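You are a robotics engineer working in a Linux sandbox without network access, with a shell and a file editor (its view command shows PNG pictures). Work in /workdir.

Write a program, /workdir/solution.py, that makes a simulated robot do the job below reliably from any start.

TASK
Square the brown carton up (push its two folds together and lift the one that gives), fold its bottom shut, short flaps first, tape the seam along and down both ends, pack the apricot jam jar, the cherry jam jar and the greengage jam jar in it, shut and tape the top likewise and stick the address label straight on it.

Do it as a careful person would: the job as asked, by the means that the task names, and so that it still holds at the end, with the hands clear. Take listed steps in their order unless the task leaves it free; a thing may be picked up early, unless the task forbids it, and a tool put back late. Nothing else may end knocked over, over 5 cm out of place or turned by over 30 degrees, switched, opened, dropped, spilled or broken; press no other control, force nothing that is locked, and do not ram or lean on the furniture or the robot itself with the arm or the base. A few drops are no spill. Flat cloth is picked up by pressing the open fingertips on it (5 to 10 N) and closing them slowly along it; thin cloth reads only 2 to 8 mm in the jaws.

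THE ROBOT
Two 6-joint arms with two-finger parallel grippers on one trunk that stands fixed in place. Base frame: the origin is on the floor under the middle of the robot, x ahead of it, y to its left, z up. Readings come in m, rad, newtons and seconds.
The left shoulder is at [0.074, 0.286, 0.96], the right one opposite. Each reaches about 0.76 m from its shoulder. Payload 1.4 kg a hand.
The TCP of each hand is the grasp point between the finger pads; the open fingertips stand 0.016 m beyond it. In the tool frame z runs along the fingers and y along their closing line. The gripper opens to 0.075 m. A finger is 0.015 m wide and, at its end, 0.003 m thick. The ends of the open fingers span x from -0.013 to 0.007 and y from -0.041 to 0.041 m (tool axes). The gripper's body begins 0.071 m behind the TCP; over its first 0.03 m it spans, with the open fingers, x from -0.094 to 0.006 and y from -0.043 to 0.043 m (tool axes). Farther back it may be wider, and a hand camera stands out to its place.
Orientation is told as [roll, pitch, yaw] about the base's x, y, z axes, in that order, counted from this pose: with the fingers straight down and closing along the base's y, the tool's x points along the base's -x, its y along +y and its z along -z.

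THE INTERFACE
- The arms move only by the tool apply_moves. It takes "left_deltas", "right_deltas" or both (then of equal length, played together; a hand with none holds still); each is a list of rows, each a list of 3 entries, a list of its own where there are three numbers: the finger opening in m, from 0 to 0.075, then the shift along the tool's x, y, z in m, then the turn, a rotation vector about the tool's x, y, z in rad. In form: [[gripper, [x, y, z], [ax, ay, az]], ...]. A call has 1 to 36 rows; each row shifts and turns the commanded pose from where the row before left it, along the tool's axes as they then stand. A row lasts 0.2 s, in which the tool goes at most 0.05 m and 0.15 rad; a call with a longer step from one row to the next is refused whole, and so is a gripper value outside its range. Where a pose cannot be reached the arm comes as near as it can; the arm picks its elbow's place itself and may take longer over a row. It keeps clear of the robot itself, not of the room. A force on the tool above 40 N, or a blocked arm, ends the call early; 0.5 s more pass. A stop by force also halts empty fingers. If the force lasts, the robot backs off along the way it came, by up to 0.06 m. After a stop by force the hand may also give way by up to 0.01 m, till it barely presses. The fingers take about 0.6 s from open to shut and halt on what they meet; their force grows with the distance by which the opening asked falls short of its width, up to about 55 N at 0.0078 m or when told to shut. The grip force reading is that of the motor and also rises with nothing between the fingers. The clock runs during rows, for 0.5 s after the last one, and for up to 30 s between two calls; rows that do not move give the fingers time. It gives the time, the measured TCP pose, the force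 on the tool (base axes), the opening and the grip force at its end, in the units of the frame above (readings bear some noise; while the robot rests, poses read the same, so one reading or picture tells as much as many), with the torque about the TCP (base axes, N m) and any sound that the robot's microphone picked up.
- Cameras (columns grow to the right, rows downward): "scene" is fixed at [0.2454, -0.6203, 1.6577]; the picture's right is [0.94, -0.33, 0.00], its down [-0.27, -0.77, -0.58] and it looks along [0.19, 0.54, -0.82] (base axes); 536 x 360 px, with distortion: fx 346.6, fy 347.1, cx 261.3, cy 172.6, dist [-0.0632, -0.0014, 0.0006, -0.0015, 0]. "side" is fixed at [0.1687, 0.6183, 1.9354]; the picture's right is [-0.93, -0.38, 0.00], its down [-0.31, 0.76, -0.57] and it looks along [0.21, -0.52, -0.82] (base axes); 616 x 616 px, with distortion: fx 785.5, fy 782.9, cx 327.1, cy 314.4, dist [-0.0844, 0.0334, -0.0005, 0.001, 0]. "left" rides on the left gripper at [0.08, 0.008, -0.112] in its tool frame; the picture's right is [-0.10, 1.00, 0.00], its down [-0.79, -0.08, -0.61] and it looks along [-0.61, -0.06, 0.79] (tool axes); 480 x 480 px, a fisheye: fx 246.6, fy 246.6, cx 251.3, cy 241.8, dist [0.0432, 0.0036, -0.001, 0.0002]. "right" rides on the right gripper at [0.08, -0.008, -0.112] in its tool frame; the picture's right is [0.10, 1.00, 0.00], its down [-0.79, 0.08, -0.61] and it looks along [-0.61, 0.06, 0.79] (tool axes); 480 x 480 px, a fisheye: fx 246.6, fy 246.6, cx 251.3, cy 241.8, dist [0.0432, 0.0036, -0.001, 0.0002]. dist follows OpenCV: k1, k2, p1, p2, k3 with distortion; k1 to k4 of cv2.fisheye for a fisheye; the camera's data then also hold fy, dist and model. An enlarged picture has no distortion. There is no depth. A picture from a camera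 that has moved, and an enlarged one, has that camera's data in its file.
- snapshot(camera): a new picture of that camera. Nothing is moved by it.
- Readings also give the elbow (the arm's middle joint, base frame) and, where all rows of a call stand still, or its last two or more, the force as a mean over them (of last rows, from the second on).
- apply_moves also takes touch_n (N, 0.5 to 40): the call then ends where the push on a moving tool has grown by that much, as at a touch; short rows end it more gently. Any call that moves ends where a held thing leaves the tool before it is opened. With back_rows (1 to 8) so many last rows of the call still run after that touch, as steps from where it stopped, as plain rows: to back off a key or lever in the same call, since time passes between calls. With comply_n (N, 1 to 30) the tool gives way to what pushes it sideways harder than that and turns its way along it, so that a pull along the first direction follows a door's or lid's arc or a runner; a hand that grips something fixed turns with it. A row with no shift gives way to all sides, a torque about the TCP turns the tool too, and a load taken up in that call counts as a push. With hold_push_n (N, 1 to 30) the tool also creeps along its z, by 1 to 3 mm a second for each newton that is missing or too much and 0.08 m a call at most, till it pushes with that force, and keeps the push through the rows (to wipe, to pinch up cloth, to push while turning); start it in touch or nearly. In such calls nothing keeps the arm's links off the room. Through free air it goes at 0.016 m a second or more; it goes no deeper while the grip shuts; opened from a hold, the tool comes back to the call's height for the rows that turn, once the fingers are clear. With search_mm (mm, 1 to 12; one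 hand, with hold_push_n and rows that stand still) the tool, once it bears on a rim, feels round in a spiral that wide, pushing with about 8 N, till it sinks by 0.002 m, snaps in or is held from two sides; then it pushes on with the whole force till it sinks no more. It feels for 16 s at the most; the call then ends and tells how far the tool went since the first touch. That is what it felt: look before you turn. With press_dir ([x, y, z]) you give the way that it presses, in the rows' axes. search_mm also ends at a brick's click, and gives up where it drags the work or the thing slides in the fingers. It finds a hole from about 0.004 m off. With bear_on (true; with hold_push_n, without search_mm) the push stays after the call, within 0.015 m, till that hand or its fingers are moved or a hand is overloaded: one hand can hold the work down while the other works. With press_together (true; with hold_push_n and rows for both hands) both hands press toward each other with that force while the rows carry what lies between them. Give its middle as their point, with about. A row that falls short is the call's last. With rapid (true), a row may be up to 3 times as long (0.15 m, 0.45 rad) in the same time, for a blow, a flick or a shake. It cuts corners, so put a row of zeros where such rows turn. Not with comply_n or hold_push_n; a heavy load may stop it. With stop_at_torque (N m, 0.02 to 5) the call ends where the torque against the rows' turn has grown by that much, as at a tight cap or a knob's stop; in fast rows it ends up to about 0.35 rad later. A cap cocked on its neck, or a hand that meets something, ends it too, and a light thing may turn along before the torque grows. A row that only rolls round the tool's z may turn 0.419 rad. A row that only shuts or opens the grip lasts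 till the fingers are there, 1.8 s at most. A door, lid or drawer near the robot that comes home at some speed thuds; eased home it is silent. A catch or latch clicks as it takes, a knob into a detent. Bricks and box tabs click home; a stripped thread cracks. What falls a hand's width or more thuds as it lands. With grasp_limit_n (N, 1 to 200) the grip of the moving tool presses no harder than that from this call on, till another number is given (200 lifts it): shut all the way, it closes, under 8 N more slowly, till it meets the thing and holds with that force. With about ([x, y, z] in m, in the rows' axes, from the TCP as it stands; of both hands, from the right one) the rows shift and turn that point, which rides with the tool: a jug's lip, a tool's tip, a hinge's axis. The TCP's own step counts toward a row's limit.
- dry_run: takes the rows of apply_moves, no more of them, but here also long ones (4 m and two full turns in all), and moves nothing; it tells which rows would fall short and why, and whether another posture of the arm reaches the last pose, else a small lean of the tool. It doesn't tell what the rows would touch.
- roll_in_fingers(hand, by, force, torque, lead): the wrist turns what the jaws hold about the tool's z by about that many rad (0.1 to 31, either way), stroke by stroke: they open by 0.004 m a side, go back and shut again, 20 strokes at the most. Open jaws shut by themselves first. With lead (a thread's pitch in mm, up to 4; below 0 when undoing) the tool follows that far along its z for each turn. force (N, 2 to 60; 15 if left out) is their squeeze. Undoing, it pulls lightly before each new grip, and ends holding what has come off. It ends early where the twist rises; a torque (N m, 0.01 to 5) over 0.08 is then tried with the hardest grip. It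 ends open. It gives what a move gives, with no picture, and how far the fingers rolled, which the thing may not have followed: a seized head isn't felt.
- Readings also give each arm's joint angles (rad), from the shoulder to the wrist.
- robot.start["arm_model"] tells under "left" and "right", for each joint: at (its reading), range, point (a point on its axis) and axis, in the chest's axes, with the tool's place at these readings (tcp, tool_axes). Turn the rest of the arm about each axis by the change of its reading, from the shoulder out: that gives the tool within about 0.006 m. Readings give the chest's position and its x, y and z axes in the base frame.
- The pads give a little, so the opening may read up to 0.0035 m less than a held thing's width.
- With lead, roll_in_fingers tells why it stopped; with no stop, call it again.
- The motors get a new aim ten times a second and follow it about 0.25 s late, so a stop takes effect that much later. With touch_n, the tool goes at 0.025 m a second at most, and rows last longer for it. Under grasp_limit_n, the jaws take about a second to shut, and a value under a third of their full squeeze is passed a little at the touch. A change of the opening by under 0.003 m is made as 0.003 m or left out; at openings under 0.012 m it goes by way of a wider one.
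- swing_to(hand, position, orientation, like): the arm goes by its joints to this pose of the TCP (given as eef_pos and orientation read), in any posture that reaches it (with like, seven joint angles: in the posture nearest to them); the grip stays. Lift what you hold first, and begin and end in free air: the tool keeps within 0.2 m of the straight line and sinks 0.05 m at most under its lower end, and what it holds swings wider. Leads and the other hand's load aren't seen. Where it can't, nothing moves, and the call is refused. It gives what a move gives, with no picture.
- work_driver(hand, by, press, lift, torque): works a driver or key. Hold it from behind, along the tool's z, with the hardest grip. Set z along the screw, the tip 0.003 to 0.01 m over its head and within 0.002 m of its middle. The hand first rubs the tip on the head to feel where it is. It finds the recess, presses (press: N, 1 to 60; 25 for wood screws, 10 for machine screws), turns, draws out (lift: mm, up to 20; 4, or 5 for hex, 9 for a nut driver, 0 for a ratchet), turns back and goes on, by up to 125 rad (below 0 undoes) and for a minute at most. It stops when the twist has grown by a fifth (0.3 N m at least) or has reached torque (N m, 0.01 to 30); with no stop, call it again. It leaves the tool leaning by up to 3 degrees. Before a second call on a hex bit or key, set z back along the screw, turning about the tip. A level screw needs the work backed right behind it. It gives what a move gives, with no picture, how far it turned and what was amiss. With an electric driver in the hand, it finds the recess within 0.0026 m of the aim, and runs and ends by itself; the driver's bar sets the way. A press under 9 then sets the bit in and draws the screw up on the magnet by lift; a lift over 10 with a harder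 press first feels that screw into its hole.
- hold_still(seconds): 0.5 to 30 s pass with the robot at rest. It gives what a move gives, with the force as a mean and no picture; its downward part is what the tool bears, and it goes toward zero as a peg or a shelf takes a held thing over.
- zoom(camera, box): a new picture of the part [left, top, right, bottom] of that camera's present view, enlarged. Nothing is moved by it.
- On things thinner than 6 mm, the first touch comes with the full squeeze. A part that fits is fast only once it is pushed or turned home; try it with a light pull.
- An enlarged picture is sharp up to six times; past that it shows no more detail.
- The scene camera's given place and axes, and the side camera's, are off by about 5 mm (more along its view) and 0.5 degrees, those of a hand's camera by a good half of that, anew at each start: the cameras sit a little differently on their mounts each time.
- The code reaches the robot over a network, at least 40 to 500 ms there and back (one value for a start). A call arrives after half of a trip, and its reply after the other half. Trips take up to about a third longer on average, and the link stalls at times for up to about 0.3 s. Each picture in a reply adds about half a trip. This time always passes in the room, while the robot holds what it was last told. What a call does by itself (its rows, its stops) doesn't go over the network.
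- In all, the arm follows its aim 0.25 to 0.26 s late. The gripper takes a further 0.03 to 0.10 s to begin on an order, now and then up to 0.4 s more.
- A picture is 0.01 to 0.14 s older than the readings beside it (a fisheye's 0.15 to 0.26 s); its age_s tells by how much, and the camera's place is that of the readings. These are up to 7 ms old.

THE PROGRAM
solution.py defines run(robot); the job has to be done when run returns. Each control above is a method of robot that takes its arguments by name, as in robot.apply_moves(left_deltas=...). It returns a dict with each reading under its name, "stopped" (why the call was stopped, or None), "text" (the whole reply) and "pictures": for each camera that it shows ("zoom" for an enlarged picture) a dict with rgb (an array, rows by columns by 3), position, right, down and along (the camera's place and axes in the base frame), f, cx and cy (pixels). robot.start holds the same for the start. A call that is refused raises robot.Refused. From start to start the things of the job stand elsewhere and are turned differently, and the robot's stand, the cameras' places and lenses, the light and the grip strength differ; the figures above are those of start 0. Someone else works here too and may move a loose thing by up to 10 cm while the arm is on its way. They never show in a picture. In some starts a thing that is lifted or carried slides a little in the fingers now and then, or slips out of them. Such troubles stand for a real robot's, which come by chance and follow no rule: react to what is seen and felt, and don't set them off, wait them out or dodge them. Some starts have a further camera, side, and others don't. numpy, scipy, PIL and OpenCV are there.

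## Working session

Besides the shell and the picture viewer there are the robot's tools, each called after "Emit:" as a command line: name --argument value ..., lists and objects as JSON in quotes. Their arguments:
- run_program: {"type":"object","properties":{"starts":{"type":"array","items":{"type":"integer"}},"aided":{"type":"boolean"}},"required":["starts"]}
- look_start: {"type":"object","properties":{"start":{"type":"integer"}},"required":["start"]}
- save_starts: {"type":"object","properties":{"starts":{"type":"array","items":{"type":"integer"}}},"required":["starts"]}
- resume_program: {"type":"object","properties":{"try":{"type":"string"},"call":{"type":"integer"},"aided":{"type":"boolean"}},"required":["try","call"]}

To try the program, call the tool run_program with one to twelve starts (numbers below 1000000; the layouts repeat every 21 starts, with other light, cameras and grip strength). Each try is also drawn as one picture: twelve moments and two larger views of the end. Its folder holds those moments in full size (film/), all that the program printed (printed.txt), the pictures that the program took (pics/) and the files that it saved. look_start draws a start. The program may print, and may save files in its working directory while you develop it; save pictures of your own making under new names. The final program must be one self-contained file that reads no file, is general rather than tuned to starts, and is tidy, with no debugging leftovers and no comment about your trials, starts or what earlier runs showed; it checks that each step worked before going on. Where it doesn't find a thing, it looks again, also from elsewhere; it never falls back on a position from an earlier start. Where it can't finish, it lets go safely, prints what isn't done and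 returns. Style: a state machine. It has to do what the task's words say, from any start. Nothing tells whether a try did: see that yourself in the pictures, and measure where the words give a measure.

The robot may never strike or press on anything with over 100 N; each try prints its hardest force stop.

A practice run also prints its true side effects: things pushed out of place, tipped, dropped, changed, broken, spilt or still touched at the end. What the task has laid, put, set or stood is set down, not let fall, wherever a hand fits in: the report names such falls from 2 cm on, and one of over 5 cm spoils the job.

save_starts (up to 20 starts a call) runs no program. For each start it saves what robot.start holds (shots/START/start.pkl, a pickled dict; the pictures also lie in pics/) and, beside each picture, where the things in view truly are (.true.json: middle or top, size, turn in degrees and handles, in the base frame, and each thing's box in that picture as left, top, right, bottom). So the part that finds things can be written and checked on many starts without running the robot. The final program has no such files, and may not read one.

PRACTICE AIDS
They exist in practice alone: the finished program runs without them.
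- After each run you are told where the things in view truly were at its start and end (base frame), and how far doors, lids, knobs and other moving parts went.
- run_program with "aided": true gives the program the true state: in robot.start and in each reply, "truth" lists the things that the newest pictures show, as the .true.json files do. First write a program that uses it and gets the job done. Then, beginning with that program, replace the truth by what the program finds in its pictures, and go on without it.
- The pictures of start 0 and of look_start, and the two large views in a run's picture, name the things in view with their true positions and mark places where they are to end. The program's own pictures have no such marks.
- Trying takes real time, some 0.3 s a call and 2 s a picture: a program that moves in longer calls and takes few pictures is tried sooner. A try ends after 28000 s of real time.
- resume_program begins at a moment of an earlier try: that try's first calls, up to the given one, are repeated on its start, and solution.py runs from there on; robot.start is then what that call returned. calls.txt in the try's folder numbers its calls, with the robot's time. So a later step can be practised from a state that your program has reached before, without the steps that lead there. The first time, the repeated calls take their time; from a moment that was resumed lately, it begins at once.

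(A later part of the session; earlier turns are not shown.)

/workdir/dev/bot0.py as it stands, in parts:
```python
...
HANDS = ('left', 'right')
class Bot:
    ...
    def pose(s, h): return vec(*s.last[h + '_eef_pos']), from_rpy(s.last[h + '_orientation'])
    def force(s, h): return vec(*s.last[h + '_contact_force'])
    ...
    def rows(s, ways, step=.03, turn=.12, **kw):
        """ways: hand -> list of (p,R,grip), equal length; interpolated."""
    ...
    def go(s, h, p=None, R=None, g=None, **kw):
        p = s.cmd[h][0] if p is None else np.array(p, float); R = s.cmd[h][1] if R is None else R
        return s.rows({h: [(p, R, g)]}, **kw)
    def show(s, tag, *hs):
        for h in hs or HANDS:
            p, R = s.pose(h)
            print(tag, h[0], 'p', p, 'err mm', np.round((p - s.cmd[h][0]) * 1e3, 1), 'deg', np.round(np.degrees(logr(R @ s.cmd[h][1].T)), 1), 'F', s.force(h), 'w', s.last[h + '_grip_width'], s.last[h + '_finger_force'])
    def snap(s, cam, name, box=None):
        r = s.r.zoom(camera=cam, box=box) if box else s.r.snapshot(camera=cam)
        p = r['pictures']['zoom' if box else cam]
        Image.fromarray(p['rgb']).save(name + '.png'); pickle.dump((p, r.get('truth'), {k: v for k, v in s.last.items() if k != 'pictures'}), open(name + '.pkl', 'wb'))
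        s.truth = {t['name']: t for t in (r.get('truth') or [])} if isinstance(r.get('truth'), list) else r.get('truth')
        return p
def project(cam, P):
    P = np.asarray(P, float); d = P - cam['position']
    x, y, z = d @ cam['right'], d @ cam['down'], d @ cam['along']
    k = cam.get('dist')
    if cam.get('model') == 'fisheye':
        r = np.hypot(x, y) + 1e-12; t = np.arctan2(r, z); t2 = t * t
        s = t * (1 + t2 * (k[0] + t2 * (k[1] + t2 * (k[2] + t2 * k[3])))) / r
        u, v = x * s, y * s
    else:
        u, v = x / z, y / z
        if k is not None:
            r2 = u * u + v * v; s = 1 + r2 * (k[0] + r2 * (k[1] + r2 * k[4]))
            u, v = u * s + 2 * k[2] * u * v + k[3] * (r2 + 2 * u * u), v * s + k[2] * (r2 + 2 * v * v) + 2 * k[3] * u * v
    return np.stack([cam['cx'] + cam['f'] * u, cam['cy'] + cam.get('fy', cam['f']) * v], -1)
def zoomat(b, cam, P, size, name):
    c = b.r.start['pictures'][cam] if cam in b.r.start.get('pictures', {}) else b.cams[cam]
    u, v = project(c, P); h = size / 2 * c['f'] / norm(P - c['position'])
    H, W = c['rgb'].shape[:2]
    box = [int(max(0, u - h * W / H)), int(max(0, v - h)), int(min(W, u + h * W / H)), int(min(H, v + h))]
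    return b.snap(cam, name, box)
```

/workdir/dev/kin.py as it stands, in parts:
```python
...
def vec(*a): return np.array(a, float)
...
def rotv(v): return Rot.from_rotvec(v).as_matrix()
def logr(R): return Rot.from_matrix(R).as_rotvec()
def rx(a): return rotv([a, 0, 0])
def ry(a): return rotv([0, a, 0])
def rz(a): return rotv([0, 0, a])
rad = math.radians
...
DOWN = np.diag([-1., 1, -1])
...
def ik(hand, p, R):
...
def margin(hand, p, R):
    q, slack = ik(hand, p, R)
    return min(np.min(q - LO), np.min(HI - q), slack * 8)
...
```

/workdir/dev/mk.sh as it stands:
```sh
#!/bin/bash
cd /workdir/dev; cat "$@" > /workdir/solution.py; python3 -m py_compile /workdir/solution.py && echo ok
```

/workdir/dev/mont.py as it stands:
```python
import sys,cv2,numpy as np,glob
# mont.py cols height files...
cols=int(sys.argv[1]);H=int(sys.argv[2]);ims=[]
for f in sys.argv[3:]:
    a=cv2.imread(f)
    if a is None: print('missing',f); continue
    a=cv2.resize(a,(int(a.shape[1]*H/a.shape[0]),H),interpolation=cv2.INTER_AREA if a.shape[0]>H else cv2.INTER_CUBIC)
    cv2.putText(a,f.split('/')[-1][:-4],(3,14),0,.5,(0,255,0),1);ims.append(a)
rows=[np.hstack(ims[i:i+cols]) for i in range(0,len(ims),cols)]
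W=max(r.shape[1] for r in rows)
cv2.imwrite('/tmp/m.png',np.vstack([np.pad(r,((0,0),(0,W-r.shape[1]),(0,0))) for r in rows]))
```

View /tmp/m.png

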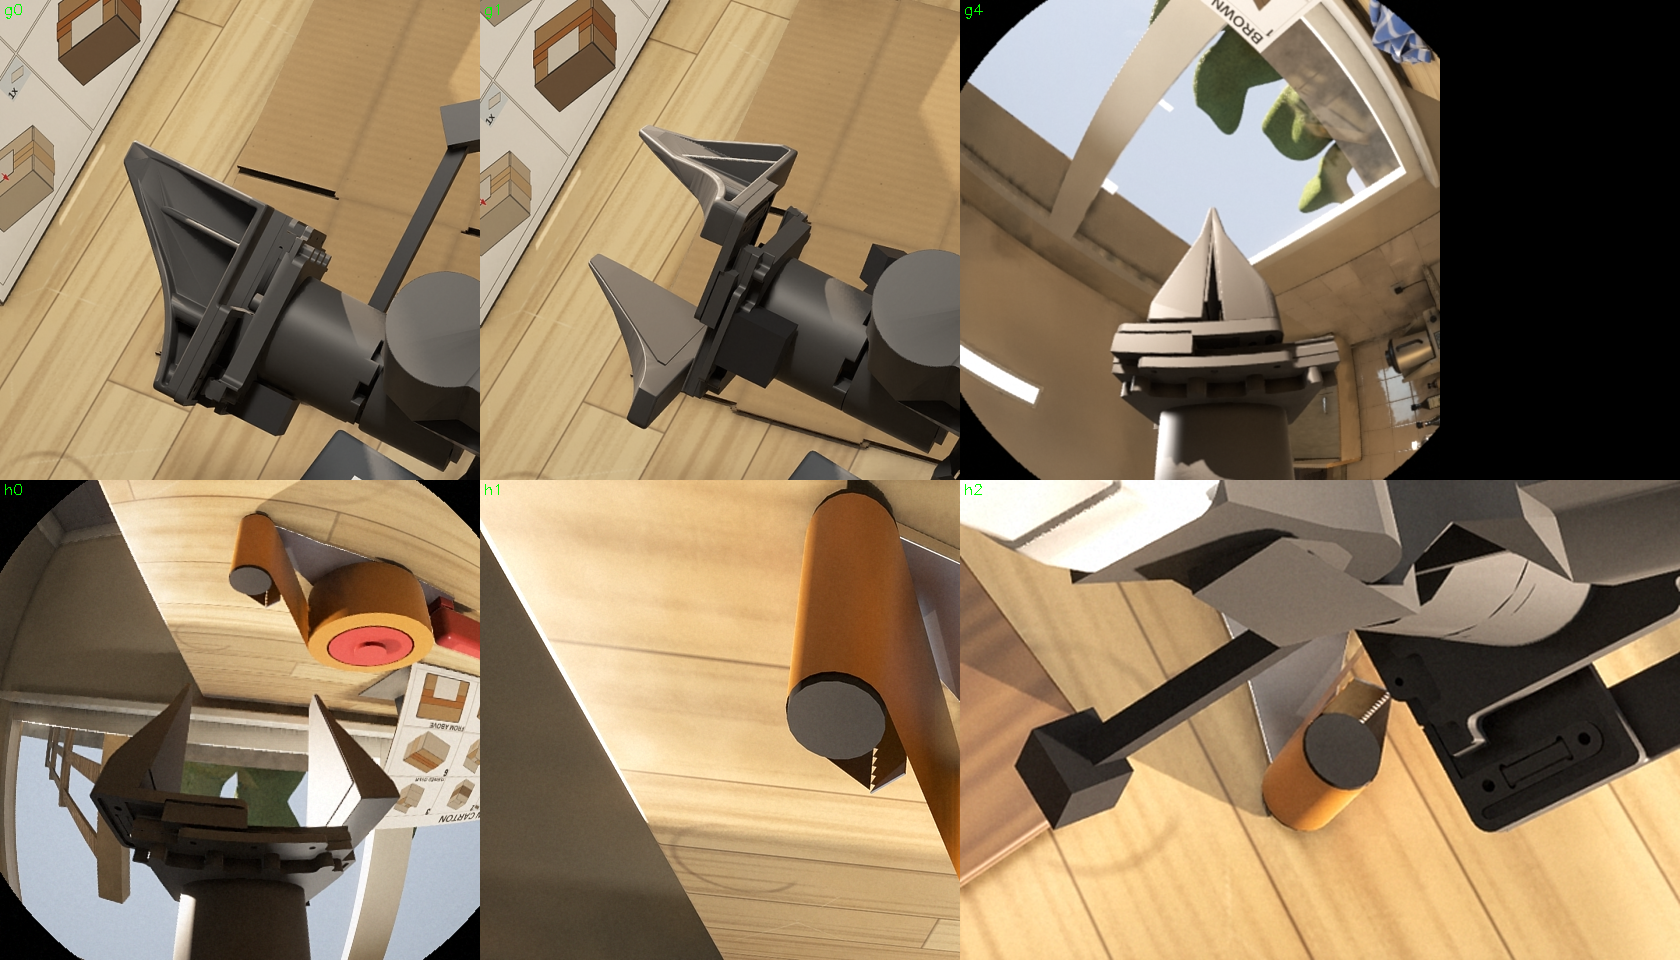

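```bash
cd /workdir/dev; cat > off.py <<'E'
exec(open('/workdir/dev/kin.py').read()); exec(open('/workdir/dev/bot0.py').read())
def loadpic(f):
    c=json.load(open(f[:-4]+'.json'))
    for k in('position','right','down','along'): c[k]=np.array(c[k])
    c['rgb']=np.array(Image.open(f).convert('RGB')); return c
def ortho(c,o,ex,ey,ur,vr,res,grid=.02):
    us=np.arange(ur[0],ur[1],res);vs=np.arange(vr[0],vr[1],res)
    P=o+us[None,:,None]*ex+vs[:,None,None]*ey
    uv=project(c,P).astype(np.float32)
    im=cv2.remap(c['rgb'],uv[...,0],uv[...,1],cv2.INTER_CUBIC)
    if grid:
        for u in np.arange(math.ceil(ur[0]/grid)*grid,ur[1],grid):
            i=int(round((u-ur[0])/res)); im[::4,min(i,im.shape[1]-1)]=(0,0,255); cv2.putText(im,f'{u*1000:.0f}',(i+1,10),0,.35,(0,0,255))
        for v in np.arange(math.ceil(vr[0]/grid)*grid,vr[1],grid):
            i=int(round((v-vr[0])/res)); im[min(i,im.shape[0]-1),::4]=(0,0,255); cv2.putText(im,f'{v*1000:.0f}',(1,i-1),0,.35,(0,0,255))
    return im
def save(im,f='/tmp/m.png'): Image.fromarray(im).save(f)
E
python3 - <<'E'
exec(open('off.py').read())
c=loadpic('../runs/002_start0/pics/002_zoom.png')
a=ortho(c,vec(.67,-.344,.794),-Y,-X,(-.17,.19),(-.09,.09),.0003)
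b=ortho(c,vec(.67,-.344,.742),-Y,-X,(-.17,.19),(-.09,.09),.0003)
save(np.vstack([a,b]))
E
```

```text
(no output)
```

View /tmp/m.png

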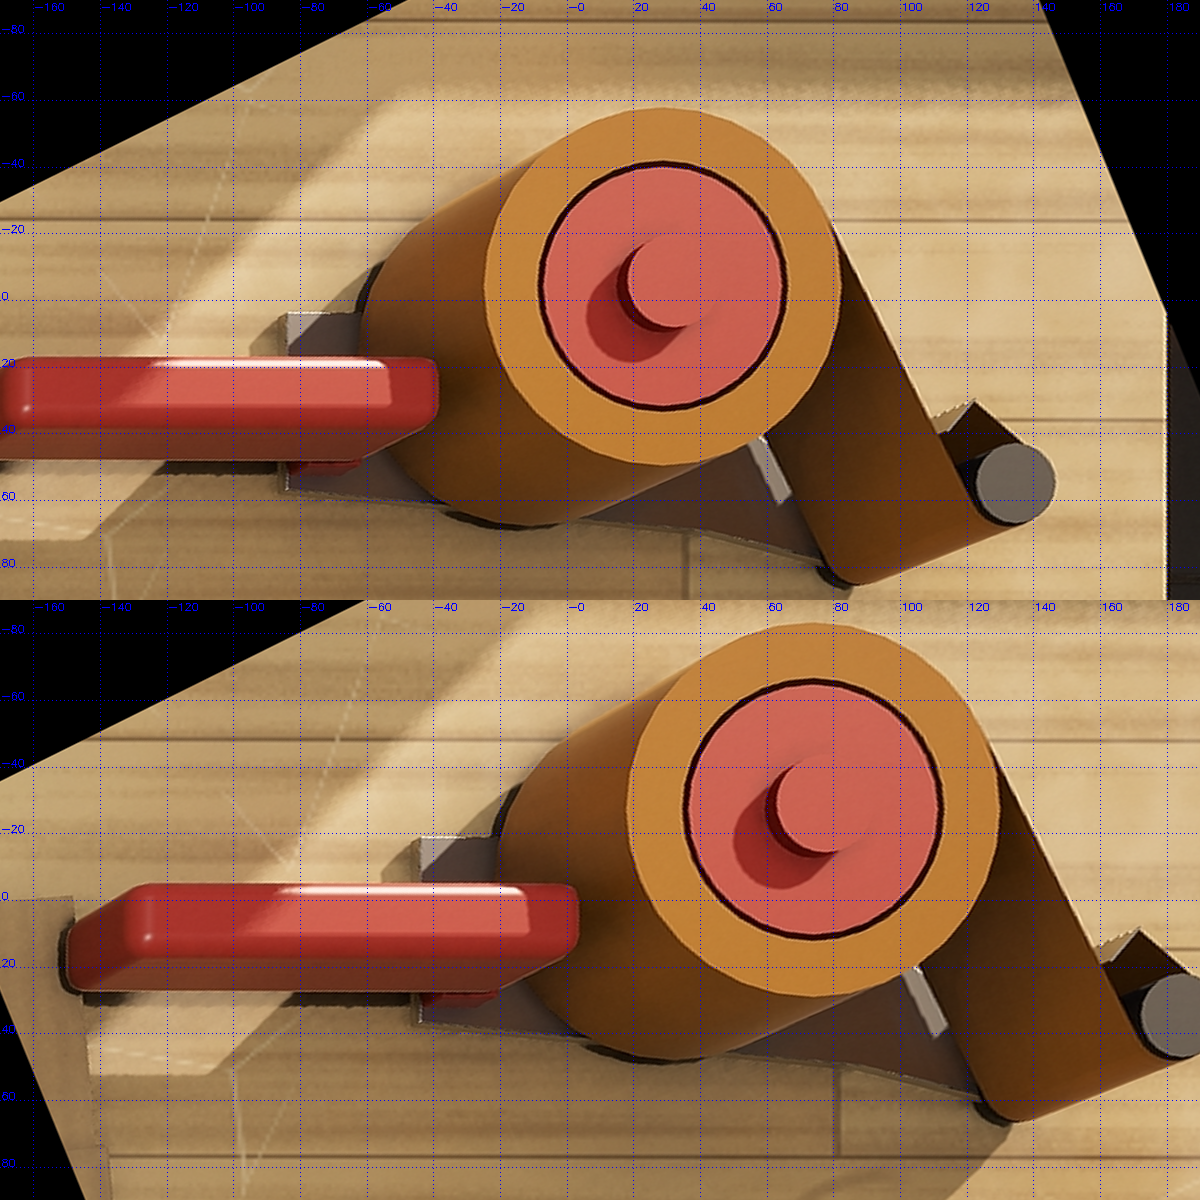

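```bash
cd /workdir/dev
cat >> bot0.py <<'E'
def truth(b, cam='side'):
    r = b.r.snapshot(camera=cam)
    b.truth = {t['name'].replace('brown carton ', ''): t for t in r['truth']}
    return b.truth
def angles(b, tag='', cam='side'):
    T = truth(b, cam)
    c = T.get('brown carton', {})
    print(tag, 'A', {''.join(w[0] for w in k.split()): t['now'] for k, t in T.items() if 'now' in t}, c.get('centre'), c.get('yaw'), c.get('tilt'))
    return T
E
cat > e1.py <<'E'
def run(robot):
    b = Bot(robot)
    T = {t['name']: t for t in robot.start['truth']}
    c = vec(*T['brown carton']['centre']); yaw = rad(T['brown carton']['yaw'])
    e = vec(math.cos(yaw), math.sin(yaw), 0); f = np.cross(Z, e)
    Q = rz(yaw + math.pi/2)
    RL = Q @ rx(-.15) @ ry(-.3) @ DOWN; RR = Q @ rx(.3) @ ry(-.4) @ DOWN
    c[2] = .74
    pl = c - e * (.105 + .016); pr = c + e * (.255 + .016)
    tip = lambda p, R: p - .016 * R[:, 2] + .003 * R[:, 0]
    for z in (.15,.02):
        print(margin('left', tip(pl + Z*z, RL), RL), margin('right', tip(pr + Z*z, RR), RR))
    b.rows({'left': [(tip(pl + Z*z, RL), RL, 0) for z in (.15, .025)], 'right': [(tip(pr + Z*z, RR), RR, 0) for z in (.15, .025)]})
    b.show('pre')
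    for h, p, R in (('left', pl, RL), ('right', pr, RR)):
        r = b.go(h, tip(p - Z*.03, R), step=.004, touch_n=4); b.show('touch', h)
        print('tip z', (b.pose(h)[0] + .016 * b.pose(h)[1][:, 2])[2])
        b.go(h); b.show('still', h)
    zoomat(b, 'side', pl, .15, 'a0'); zoomat(b, 'side', pr, .15, 'a1')
    b.go('left', b.cmd['left'][0] + e * .012 + Z*.003)
    p0 = b.cmd['right'][0] + Z*.003 - e*.016
    b.go('right', p0 - e*.008); b.show('contact'); angles(b)
    for a in (10, 20, 35, 50, 70, 90):
        b.go('right', p0 - e * (.008 + .15 * (1 - math.cos(rad(a)))) + Z * .15 * math.sin(rad(a)) * .85, step=.01)
        b.show(f'a{a}'); angles(b)
    b.go('right', b.cmd['right'][0] + e * .1, step=.01); angles(b,'rel')
    robot.hold_still(seconds=5); angles(b,'rel5')
E
./mk.sh kin.py bot0.py e1.py
```

```text
ok
```

Emit:
run_program --starts '[0]' --aided true

```text
start 0: the program ran to its end; ended at 36 s after 26 calls; force stops 0; side effects: none; picture: runs/005_start0/film.png
truly, at the start (base frame, m): brown carton middle [0.526, 0.044, 0.742], turned -85.0 degrees; apricot jam jar middle [0.411, -0.336, 0.782], turned -78.0 degrees; brown carton inside top [0.484, 0.04, 0.819], turned -85.0 degrees; cherry jam jar middle [0.433, -0.443, 0.782], turned -78.0 degrees; greengage jam jar middle [0.505, -0.372, 0.782], turned -78.0 degrees; address label middle [0.41, 0.26, 0.815], turned -100.0 degrees; brown carton left bottom flap middle [0.441, 0.066, 0.749], turned to 0.0 degrees (shut 90.0, open 0.0); brown carton front bottom flap middle [0.44, 0.036, 0.742], turned to 0.0 degrees (shut 90.0, open 0.0); label feeder middle [0.436, 0.255, 0.777], turned -100.0 degrees; jam board middle [0.461, -0.381, 0.746], turned -78.0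 degrees; brown carton back bottom flap middle [0.454, -0.113, 0.751], turned to 0.0 degrees (shut 90.0, open 0.0); brown carton left wall middle [0.523, 0.074, 0.749], turned to 2.0 degrees (shut 90.0, open 0.0); brown carton right bottom flap middle [0.46, -0.143, 0.744], turned to -0.0 degrees (shut 90.0, open 0.0); brown carton back wall middle [0.54, -0.106, 0.751], turned to 178.0 degrees (shut 90.0, open 0.0); brown carton left top flap middle [0.605, 0.081, 0.749], turned to 0.0 degrees (shut 90.0, open 0.0); brown carton front top flap middle [0.612, 0.052, 0.742], turned to 0.0 degrees (shut 90.0, open 0.0)
truly, at the end (base frame, m): brown carton middle [0.527, 0.045, 0.742], turned -85.0 degrees; apricot jam jar middle [0.411, -0.336, 0.782], turned -78.0 degrees; brown carton inside top [0.485, 0.042, 0.819], turned -85.0 degrees; cherry jam jar middle [0.433, -0.443, 0.782], turned -78.0 degrees; greengage jam jar middle [0.505, -0.372, 0.782], turned -78.0 degrees; address label middle [0.41, 0.26, 0.815], turned -100.0 degrees; brown carton left wall middle [0.525, 0.075, 0.749], turned to 2.0 degrees (shut 90.0, open 0.0); brown carton left bottom flap middle [0.442, 0.069, 0.749], turned to 0.0 degrees (shut 90.0, open 0.0); brown carton left top flap middle [0.607, 0.082, 0.749], turned to 0.0 degrees (shut 90.0, open 0.0); label feeder middle [0.436, 0.255, 0.777], turned -100.0 degrees; brown carton back wall middle [0.539, -0.104, 0.751], turned to 178.0 degrees (shut 90.0, open 0.0); brown carton front bottom flap middle [0.441, 0.038, 0.742], turned to -0.0 degrees (shut 90.0, open 0.0); brown carton front top flap middle [0.613, 0.053, 0.742], turned to 0.1 degrees (shut 90.0, open 0.0); brown carton back top flap middle [0.625, -0.097, 0.751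], turned to 0.4 degrees (shut 90.0, open 0.0); brown carton back bottom flap middle [0.453, -0.111, 0.751], turned to 0.0 degrees (shut 90.0, open 0.0); red tape gun middle [0.67, -0.344, 0.769], turned -90.0 degrees
truly, parts that move: brown carton left bottom flap turns from 90 (shut) to 0 (open) degrees: 0 at the start, 0 to 0 on the way, 0 at the end; brown carton front bottom flap turns from 90 (shut) to 0 (open) degrees: 0 at the start, 0 to 0 on the way, -0 at the end; brown carton back bottom flap turns from 90 (shut) to 0 (open) degrees: 0 at the start, 0 to 0 on the way, 0 at the end; brown carton left wall turns from 90 (shut) to 0 (open) degrees: 2 at the start, 2 to 2 on the way, 2 at the end; brown carton right bottom flap turns from 90 (shut) to 0 (open) degrees: -0 at the start, -0 to -0 on the way, -0 at the end; brown carton back wall turns from 90 (shut) to 0 (open) degrees: 178 at the start, 178 to 178 on the way, 178 at the end; brown carton left top flap turns from 90 (shut) to 0 (open) degrees: 0 at the start, 0 to 0 on the way, 0 at the end; brown carton front top flap turns from 90 (shut) to 0 (open) degrees: 0 at the start, 0 to 0.1 on the way, 0.1 at the end
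'ftf': 0.0} [0.526, 0.045, 0.742] -85.0 0
a10 l p [0.5141 0.1546 0.7664] err mm [-0.8  2.3  0.2] deg [-0.1 -0.2 -0.7] F [-1.8  0.2 -0.7] w 0.0 42.3
a10 r p [ 0.5486 -0.2145  0.7609] err mm [ -3.5  -2.4 -17.6] deg [-0.1  1.   0.6] F [ 0.8  0.4 -1. ] w 0.0 42.1
 A {'lw': 2.0, 'bw': 178.0, 'lbf': 0.0, 'rbf': -0.0, 'ltf': 0.0, 'bbf': 0.0, 'fbf': -0.0, 'btf': 0.4, 'ftf': 0.1} [0.527, 0.045, 0.742] -85.0 0
a20 l p [0.5142 0.1545 0.7666] err mm [-0.7  2.2  0.4] deg [-0.1 -0.2 -0.7] F [-0.9  0.4 -0.7] w 0.0 41.9
a20 r p [ 0.5436 -0.2093  0.7799] err mm [ -7.9  -3.9 -20.1] deg [0.  1.7 0.6] F [ 0.6  0.  -1.6] w 0.0 42.4
 A {'lw': 2.0, 'bw': 178.0, 'rbf': -0.0, 'lbf': 0.0, 'ltf': 0.0, 'bbf': 0.0, 'fbf': -0.0, 'btf': 0.4, 'ftf': 0.1} [0.527, 0.045, 0.742] -85.0 0
a35 l p [0.5144 0.1544 0.7667] err mm [-0.5  2.1  0.5] deg [-0.1 -0.2 -0.7] F [-0.6  0.6  0.5] w 0.0 42.2
a35 r p [ 0.5425 -0.1896  0.8081] err mm [ -7.4  -2.2 -21.4] deg [0.2 1.9 0.8] F [-0.6 -0.5 -0.8] w 0.0 42.7
 A {'lw': 2.0, 'bw': 178.0, 'rbf': -0.0, 'lbf': 0.0, 'ltf': 0.0, 'bbf': 0.0, 'btf': 0.4, 'fbf': -0.0, 'ftf': 0.1} [0.527, 0.045, 0.742] -85.0 0
a50 l p [0.5144 0.1539 0.7669] err mm [-0.5  1.6  0.7] deg [-0.1 -0.2 -0.7] F [-0.6  0.1  0.2] w 0.0 42.4
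a50 r p [ 0.5427 -0.1647  0.8323] err mm [ -4.9  -3.7 -21.8] deg [-0.1  2.   0.8] F [ 0.7 -0.6 -1. ] w 0.0 42.4
 A {'lw': 2.0, 'bw': 178.0, 'lbf': 0.0, 'ltf': 0.0, 'rbf': -0.0, 'bbf': 0.0, 'btf': 0.4, 'fbf': -0.0, 'ftf': 0.1} [0.527, 0.045, 0.742] -85.0 0
a70 l p [0.5145 0.1538 0.767 ] err mm [-0.4  1.5  0.8] deg [-0.1 -0.2 -0.6] F [-1.3  0.6  0.1] w 0.0 43.0
a70 r p [ 0.5403 -0.1183  0.854 ] err mm [ -3.4  -2.2 -22.2] deg [-0.2  1.9  0.9] F [ 0.4 -0.1  0.3] w 0.0 43.0
 A {'lw': 2.0, 'bw': 178.0, 'lbf': 0.0, 'ltf': 0.0, 'bbf': 0.0, 'rbf': -0.0, 'btf': 0.4, 'fbf': -0.0, 'ftf': 0.1} [0.527, 0.045, 0.742] -85.0 0
a90 l p [0.5147 0.1537 0.7672] err mm [-0.2  1.4  1. ] deg [-0.2 -0.3 -0.7] F [-0.9  0.4 -0.5] w 0.0 42.5
a90 r p [ 0.538  -0.0668  0.8808] err mm [-1.2 -1.8 -3.1] deg [ 0.3 -0.   0.9] F [-2.1 -1.  -0.5] w 0.0 42.2
 A {'lw': 2.0, 'lbf': 0.0, 'ltf': 0.0, 'bw': 178.0, 'fbf': -0.0, 'ftf': 0.1, 'bbf': 0.0, 'btf': 0.4, 'rbf': -0.0} [0.527, 0.045, 0.742] -85.0 0
rel A {'lw': 2.0, 'lbf': 0.0, 'ltf': 0.0, 'bw': 178.0, 'fbf': -0.0, 'ftf': 0.1, 'rbf': -0.0, 'btf': 0.4, 'bbf': 0.0} [0.527, 0.045, 0.742] -85.0 0
rel5 A {'lw': 2.0, 'lbf': 0.0, 'ltf': 0.0, 'bw': 178.0, 'fbf': -0.0, 'ftf': 0.1, 'rbf': -0.0, 'btf': 0.4, 'bbf': 0.0} [0.527, 0.045, 0.742] -85.0 0
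```

```bash
cd /workdir/dev; head -20 ../runs/005_start0/printed.txt; cat ../runs/005_start0/calls.txt | head -12; python3 mont.py 2 450 ../runs/005_start0/a?.png
```

```text
0.5517984163729155 0.5492938984543483
0.8420949282663264 0.8130675791247763
pre l p [0.5066 0.1664 0.7889] err mm [-1.1  0.4  9.7] deg [0.9 0.3 0.7] F [-0.3 -0.9 -0.3] w 0.0 42.2
pre r p [ 0.5432 -0.2372  0.7865] err mm [ 2.2 -6.5  8.5] deg [-1.2 -0.3 -0.1] F [ 0.1 -1.   0.1] w 0.0 42.0
STOP stopped in row 10 (left hand): the force on the tool changed by as much as was asked; the commanded pose now lies on the row's line, as far along as the tool got
touch l p [0.5139 0.1643 0.7632] err mm [0. 0. 0.] deg [0. 0. 0.] F [-0.9  0.8  2.4] w 0.0 42.4
tip z 0.7482174651105945
still l p [0.5139 0.1643 0.7632] err mm [0. 0. 0.] deg [0. 0. 0.] F [-0.8  0.2  0.6] w 0.0 41.9
STOP stopped in row 14 (right hand): the force on the tool changed by as much as was asked; the commanded pose now lies on the row's line, as far along as the tool got
touch r p [ 0.5544 -0.2383  0.7534] err mm [0. 0. 0.] deg [0. 0. 0.] F [-1.1  0.   3.1] w 0.0 42.3
tip z 0.7394893720302356
still r p [ 0.5544 -0.2383  0.7535] err mm [0.  0.  0.1] deg [0. 0. 0.] F [-1.4  0.7  1.6] w 0.0 42.0
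contact l p [0.514  0.1547 0.7663] err mm [-0.9  2.4  0.1] deg [-0.1 -0.1 -0.7] F [-1.6  0.4 -0.2] w 0.0 42.2
contact r p [ 0.5528 -0.2223  0.7537] err mm [ 0.5 -7.9 -2.7] deg [-0.4  0.2  0.4] F [ 1.5  0.8 -0.1] w 0.0 41.6
 A {'lw': 2.0, 'bw': 178.0, 'rbf': -0.0, 'lbf': 0.0, 'ltf': 0.0, 'btf': 0.2, 'bbf': 0.0, 'fbf': 0.0, 'ftf': 0.0} [0.526, 0.045, 0.742] -85.0 0
a10 l p [0.5141 0.1546 0.7664] err mm [-0.8  2.3  0.2] deg [-0.1 -0.2 -0.7] F [-1.8  0.2 -0.7] w 0.0 42.3
a10 r p [ 0.5486 -0.2145  0.7609] err mm [ -3.5  -2.4 -17.6] deg [-0.1  1.   0.6] F [ 0.8  0.4 -1. ] w 0.0 42.1
 A {'lw': 2.0, 'bw': 178.0, 'lbf': 0.0, 'rbf': -0.0, 'ltf': 0.0, 'bbf': 0.0, 'fbf': -0.0, 'btf': 0.4, 'ftf': 0.1} [0.527, 0.045, 0.742] -85.0 0
a20 l p [0.5142 0.1545 0.7666] err mm [-0.7  2.2  0.4] deg [-0.1 -0.2 -0.7] F [-0.9  0.4 -0.7] w 0.0 41.9
a20 r p [ 0.5436 -0.2093  0.7799] err mm [ -7.9  -3.9 -20.1] deg [0.  1.7 0.6] F [ 0.6  0.  -1.6] w 0.0 42.4
1 4.6 s apply_moves
2 7.4 s apply_moves
3 8.2 s apply_moves
4 12.0 s apply_moves
5 12.9 s apply_moves
6 13.1 s zoom
7 13.5 s zoom
8 14.6 s apply_moves
9 15.5 s apply_moves
10 15.7 s snapshot
11 17.0 s apply_moves
12 17.2 s snapshot
```

View /tmp/m.png

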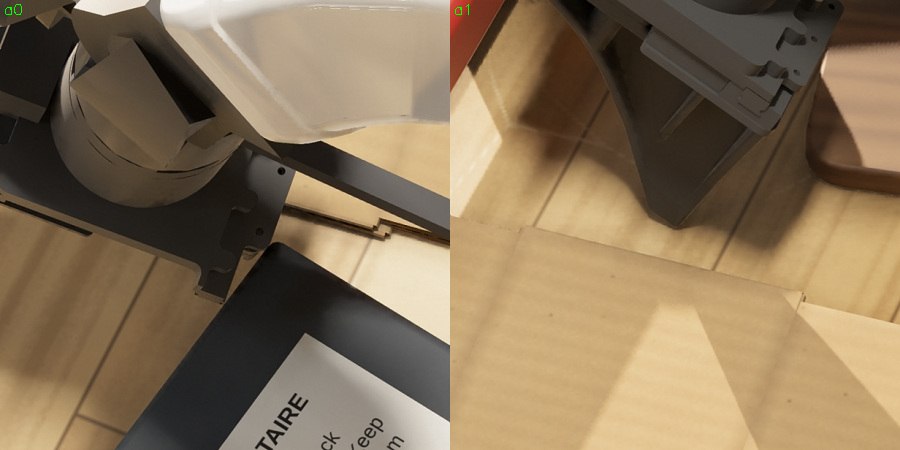

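```bash
cd /workdir/dev; cat > e2.py <<'E'
def run(robot):
    b = Bot(robot); rng = np.random.default_rng(1); log = []
    b.rows({'left': [(vec(.25,.42,1.0), DOWN, .075)], 'right': [(vec(.25,-.5,1.0), DOWN, .075)]})
    cam = 'side'; c = robot.start['pictures'][cam]
    k = 0
    for y in (-.4,-.13,.13,.4):
        zoomat(b, cam, vec(.55,y,.74), .45, f'm{k}'); k += 1
    b.snap('scene', 'sc')
    q = {h: ik(h, *b.cmd[h])[0] for h in HANDS}
    def rec(tag):
        log.append((tag, {h: (b.cmd[h][0].copy(), b.cmd[h][1].copy(), b.q(h), b.pose(h), b.force(h), vec(*b.last[h+'_ft_torque'])) for h in HANDS}))
    for i in range(14):
        W = {}
        for h in HANDS:
            sg = 1 if h == 'left' else -1
            while 1:
                p = vec(rng.uniform(.33,.58), sg*rng.uniform(.12,.35), rng.uniform(.88,1.02))
                R = rz(rng.uniform(-1.2,1.2)-sg*.2) ; R = rx(rng.uniform(-.5,.5))@ry(rng.uniform(-.6,.1))@R@DOWN
                p0, R0 = b.cmd[h]
                if min(margin(h, p0+(p-p0)*t, R0@rotv(logr(R0.T@R)*t)) for t in np.linspace(.1,1,10)) > .12 and (p+R@vec(.08,0,-.112))[1]*sg>.06: break
            W[h] = [(p, R, None)]
        b.rows(W); rec('move'); b.rows(W); rec('still')
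        for h in HANDS: b.snap(h, f'{h}{i}')
        for j in range(2):
            d = rng.normal(size=3)*.012; w = rng.normal(size=3)*.04
            b.rows({h: [(b.cmd[h][0]+d, b.cmd[h][1]@rotv(w), None)]*2 for h in HANDS}); rec('small')
    # stiffness against the table
    b.go('right', vec(.3,-.4,1.0), DOWN)
    R = ry(-.3)@DOWN
    b.go('left', vec(.5,.1,.9), R, 0)
    for z in (.8,.78,.77,.76,.75,.74,.73,.72,.71,.70,.72,.74,.76,.78):
        b.rows({'left': [(vec(.5,.1,z), R, 0)]*4}); rec('press'); b.show(f'z{z}', 'left')
    pickle.dump(log, open('log.pkl', 'wb'))
E
./mk.sh kin.py bot0.py e2.py
```

```text
ok
```

Emit:
run_program --starts '[0,3]'

```text
start 0: the simulator could not run this start; take another

start 3: the simulator could not run this start; take another
```

```bash
cd /workdir; ls runs; ls runs/006* runs/007* 2>/dev/null | head -30; tail -5 runs/006*/printed.txt runs/006*/calls.txt
```

```text
002_start0
003_start0
004_start0
005_start0
006_start0
006_start3
runs/006_start0:
left0.pkl
left0.png
left1.pkl
left1.png
left2.pkl
left2.png
left3.pkl
left3.png
left4.pkl
left4.png
left5.pkl
left5.png
m0.pkl
m0.png
m1.pkl
m1.png
m2.pkl
m2.png
m3.pkl
m3.png
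pics
printed.txt
right0.pkl
right0.png
right1.pkl
right1.png
right2.pkl
right2.png
right3.pkltail: option used in invalid context -- 5
```

```bash
cd /workdir; for d in runs/006_start0 runs/006_start3; do ls -l --time-style=full-iso $d | sort -k7 | awk '{print $7,$9}' | tail -n 4; cat $d/printed.txt | tail -n 3; done; ps aux --sort=-%cpu | head -4 | cut -c1-150
cd dev; timeout 100 python3 - <<'E'
exec(open('off.py').read())
rng=np.random.default_rng(1)
cmd={'left':(vec(.25,.42,1.0),DOWN),'right':(vec(.25,-.5,1.0),DOWN)}
for i in range(14):
    for h in HANDS:
        sg=1 if h=='left' else -1
        for n in range(3000):
            p = vec(rng.uniform(.33,.58), sg*rng.uniform(.12,.35), rng.uniform(.88,1.02))
            R = rz(rng.uniform(-1.2,1.2)-sg*.2) ; R = rx(rng.uniform(-.5,.5))@ry(rng.uniform(-.6,.1))@R@DOWN
            p0,R0=cmd[h]
            if min(margin(h, p0+(p-p0)*t, R0@rotv(logr(R0.T@R)*t)) for t in np.linspace(.1,1,10)) > .12 and (p+R@vec(.08,0,-.112))[1]*sg>.06: break
        else: print('sampler never ends at',i,h,margin(h,*cmd[h])); raise SystemExit
        cmd[h]=(p,R)
    for j in range(2):
        d = rng.normal(size=3)*.012; w = rng.normal(size=3)*.04
        cmd={h:(cmd[h][0]+d,cmd[h][1]@rotv(w)) for h in HANDS}
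E
```

```text
19:30:14.505949033 left5.pkl
19:30:15.994679235 pics
19:30:16.109949101 right5.png
19:30:16.117572143 right5.pkl
19:30:23.714825327 left5.pkl
19:30:25.560724357 pics
19:30:25.685949504 right5.png
19:30:25.691234081 right5.pkl
USER       PID %CPU %MEM    VSZ   RSS TTY      STAT START   TIME COMMAND
root         1  0.1  0.3  64664 12560 ?        S<Ll Dec25   0:54 /process_api --firecracker-init --addr 0.0.0.0:2024 --max-ws-buffer-size 32768 --bloc
root      1380  0.0  0.0      0     0 ?        I    03:15   0:00 [kdamond.0]
sampler never ends at 6 left -0.20515810932656842
```

```bash
cd /workdir/dev
cat > dog.py <<'E'


_run = run
def run(robot):
    import os, signal, threading, traceback
    def bark(*a):
        print('WATCHDOG', flush=True); traceback.print_stack(); raise SystemExit(1)
    try:
        signal.signal(signal.SIGALRM, bark); signal.alarm(DOGTIME)
    except Exception as e:
        print('no alarm', e)
    t = threading.Timer(DOGTIME + 30, lambda: os._exit(3)); t.daemon = True; t.start()
    t0 = time.time()
    try:
        _run(robot)
    finally:
        t.cancel(); print('wall %.0f s' % (time.time() - t0))
E
cat > mk.sh <<'E'
#!/bin/bash
cd /workdir/dev; (cat "$@"; sed "s/DOGTIME/${DOG:-600}/g" dog.py) > /workdir/solution.py; python3 -m py_compile /workdir/solution.py && echo ok; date
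E
python3 - <<'E'
s=open('e2.py').read()
s=s.replace("            while 1:\n","            for n in range(300):\n").replace("> .12 and (p+R@vec(.08,0,-.112))[1]*sg>.06: break\n","> .2 and (p+R@vec(.08,0,-.112))[1]*sg>.06: break\n            else: p, R = b.cmd[h]\n")
s=s.replace("""            b.rows({h: [(b.cmd[h][0]+d,""","""            if min(margin(h, b.cmd[h][0]+d, b.cmd[h][1]@rotv(w)) for h in HANDS) < .15: continue
            b.rows({h: [(b.cmd[h][0]+d,""")
s=s.replace("range(14)","range(10)").replace("b.go('right', vec(.3,-.4,1.0), DOWN)","b.go('right', vec(.25,-.4,1.0), DOWN)")
open('e2.py','w').write(s)
E
DOG=420 ./mk.sh kin.py bot0.py e2.py
```

```text
ok
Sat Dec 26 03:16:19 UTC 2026
```

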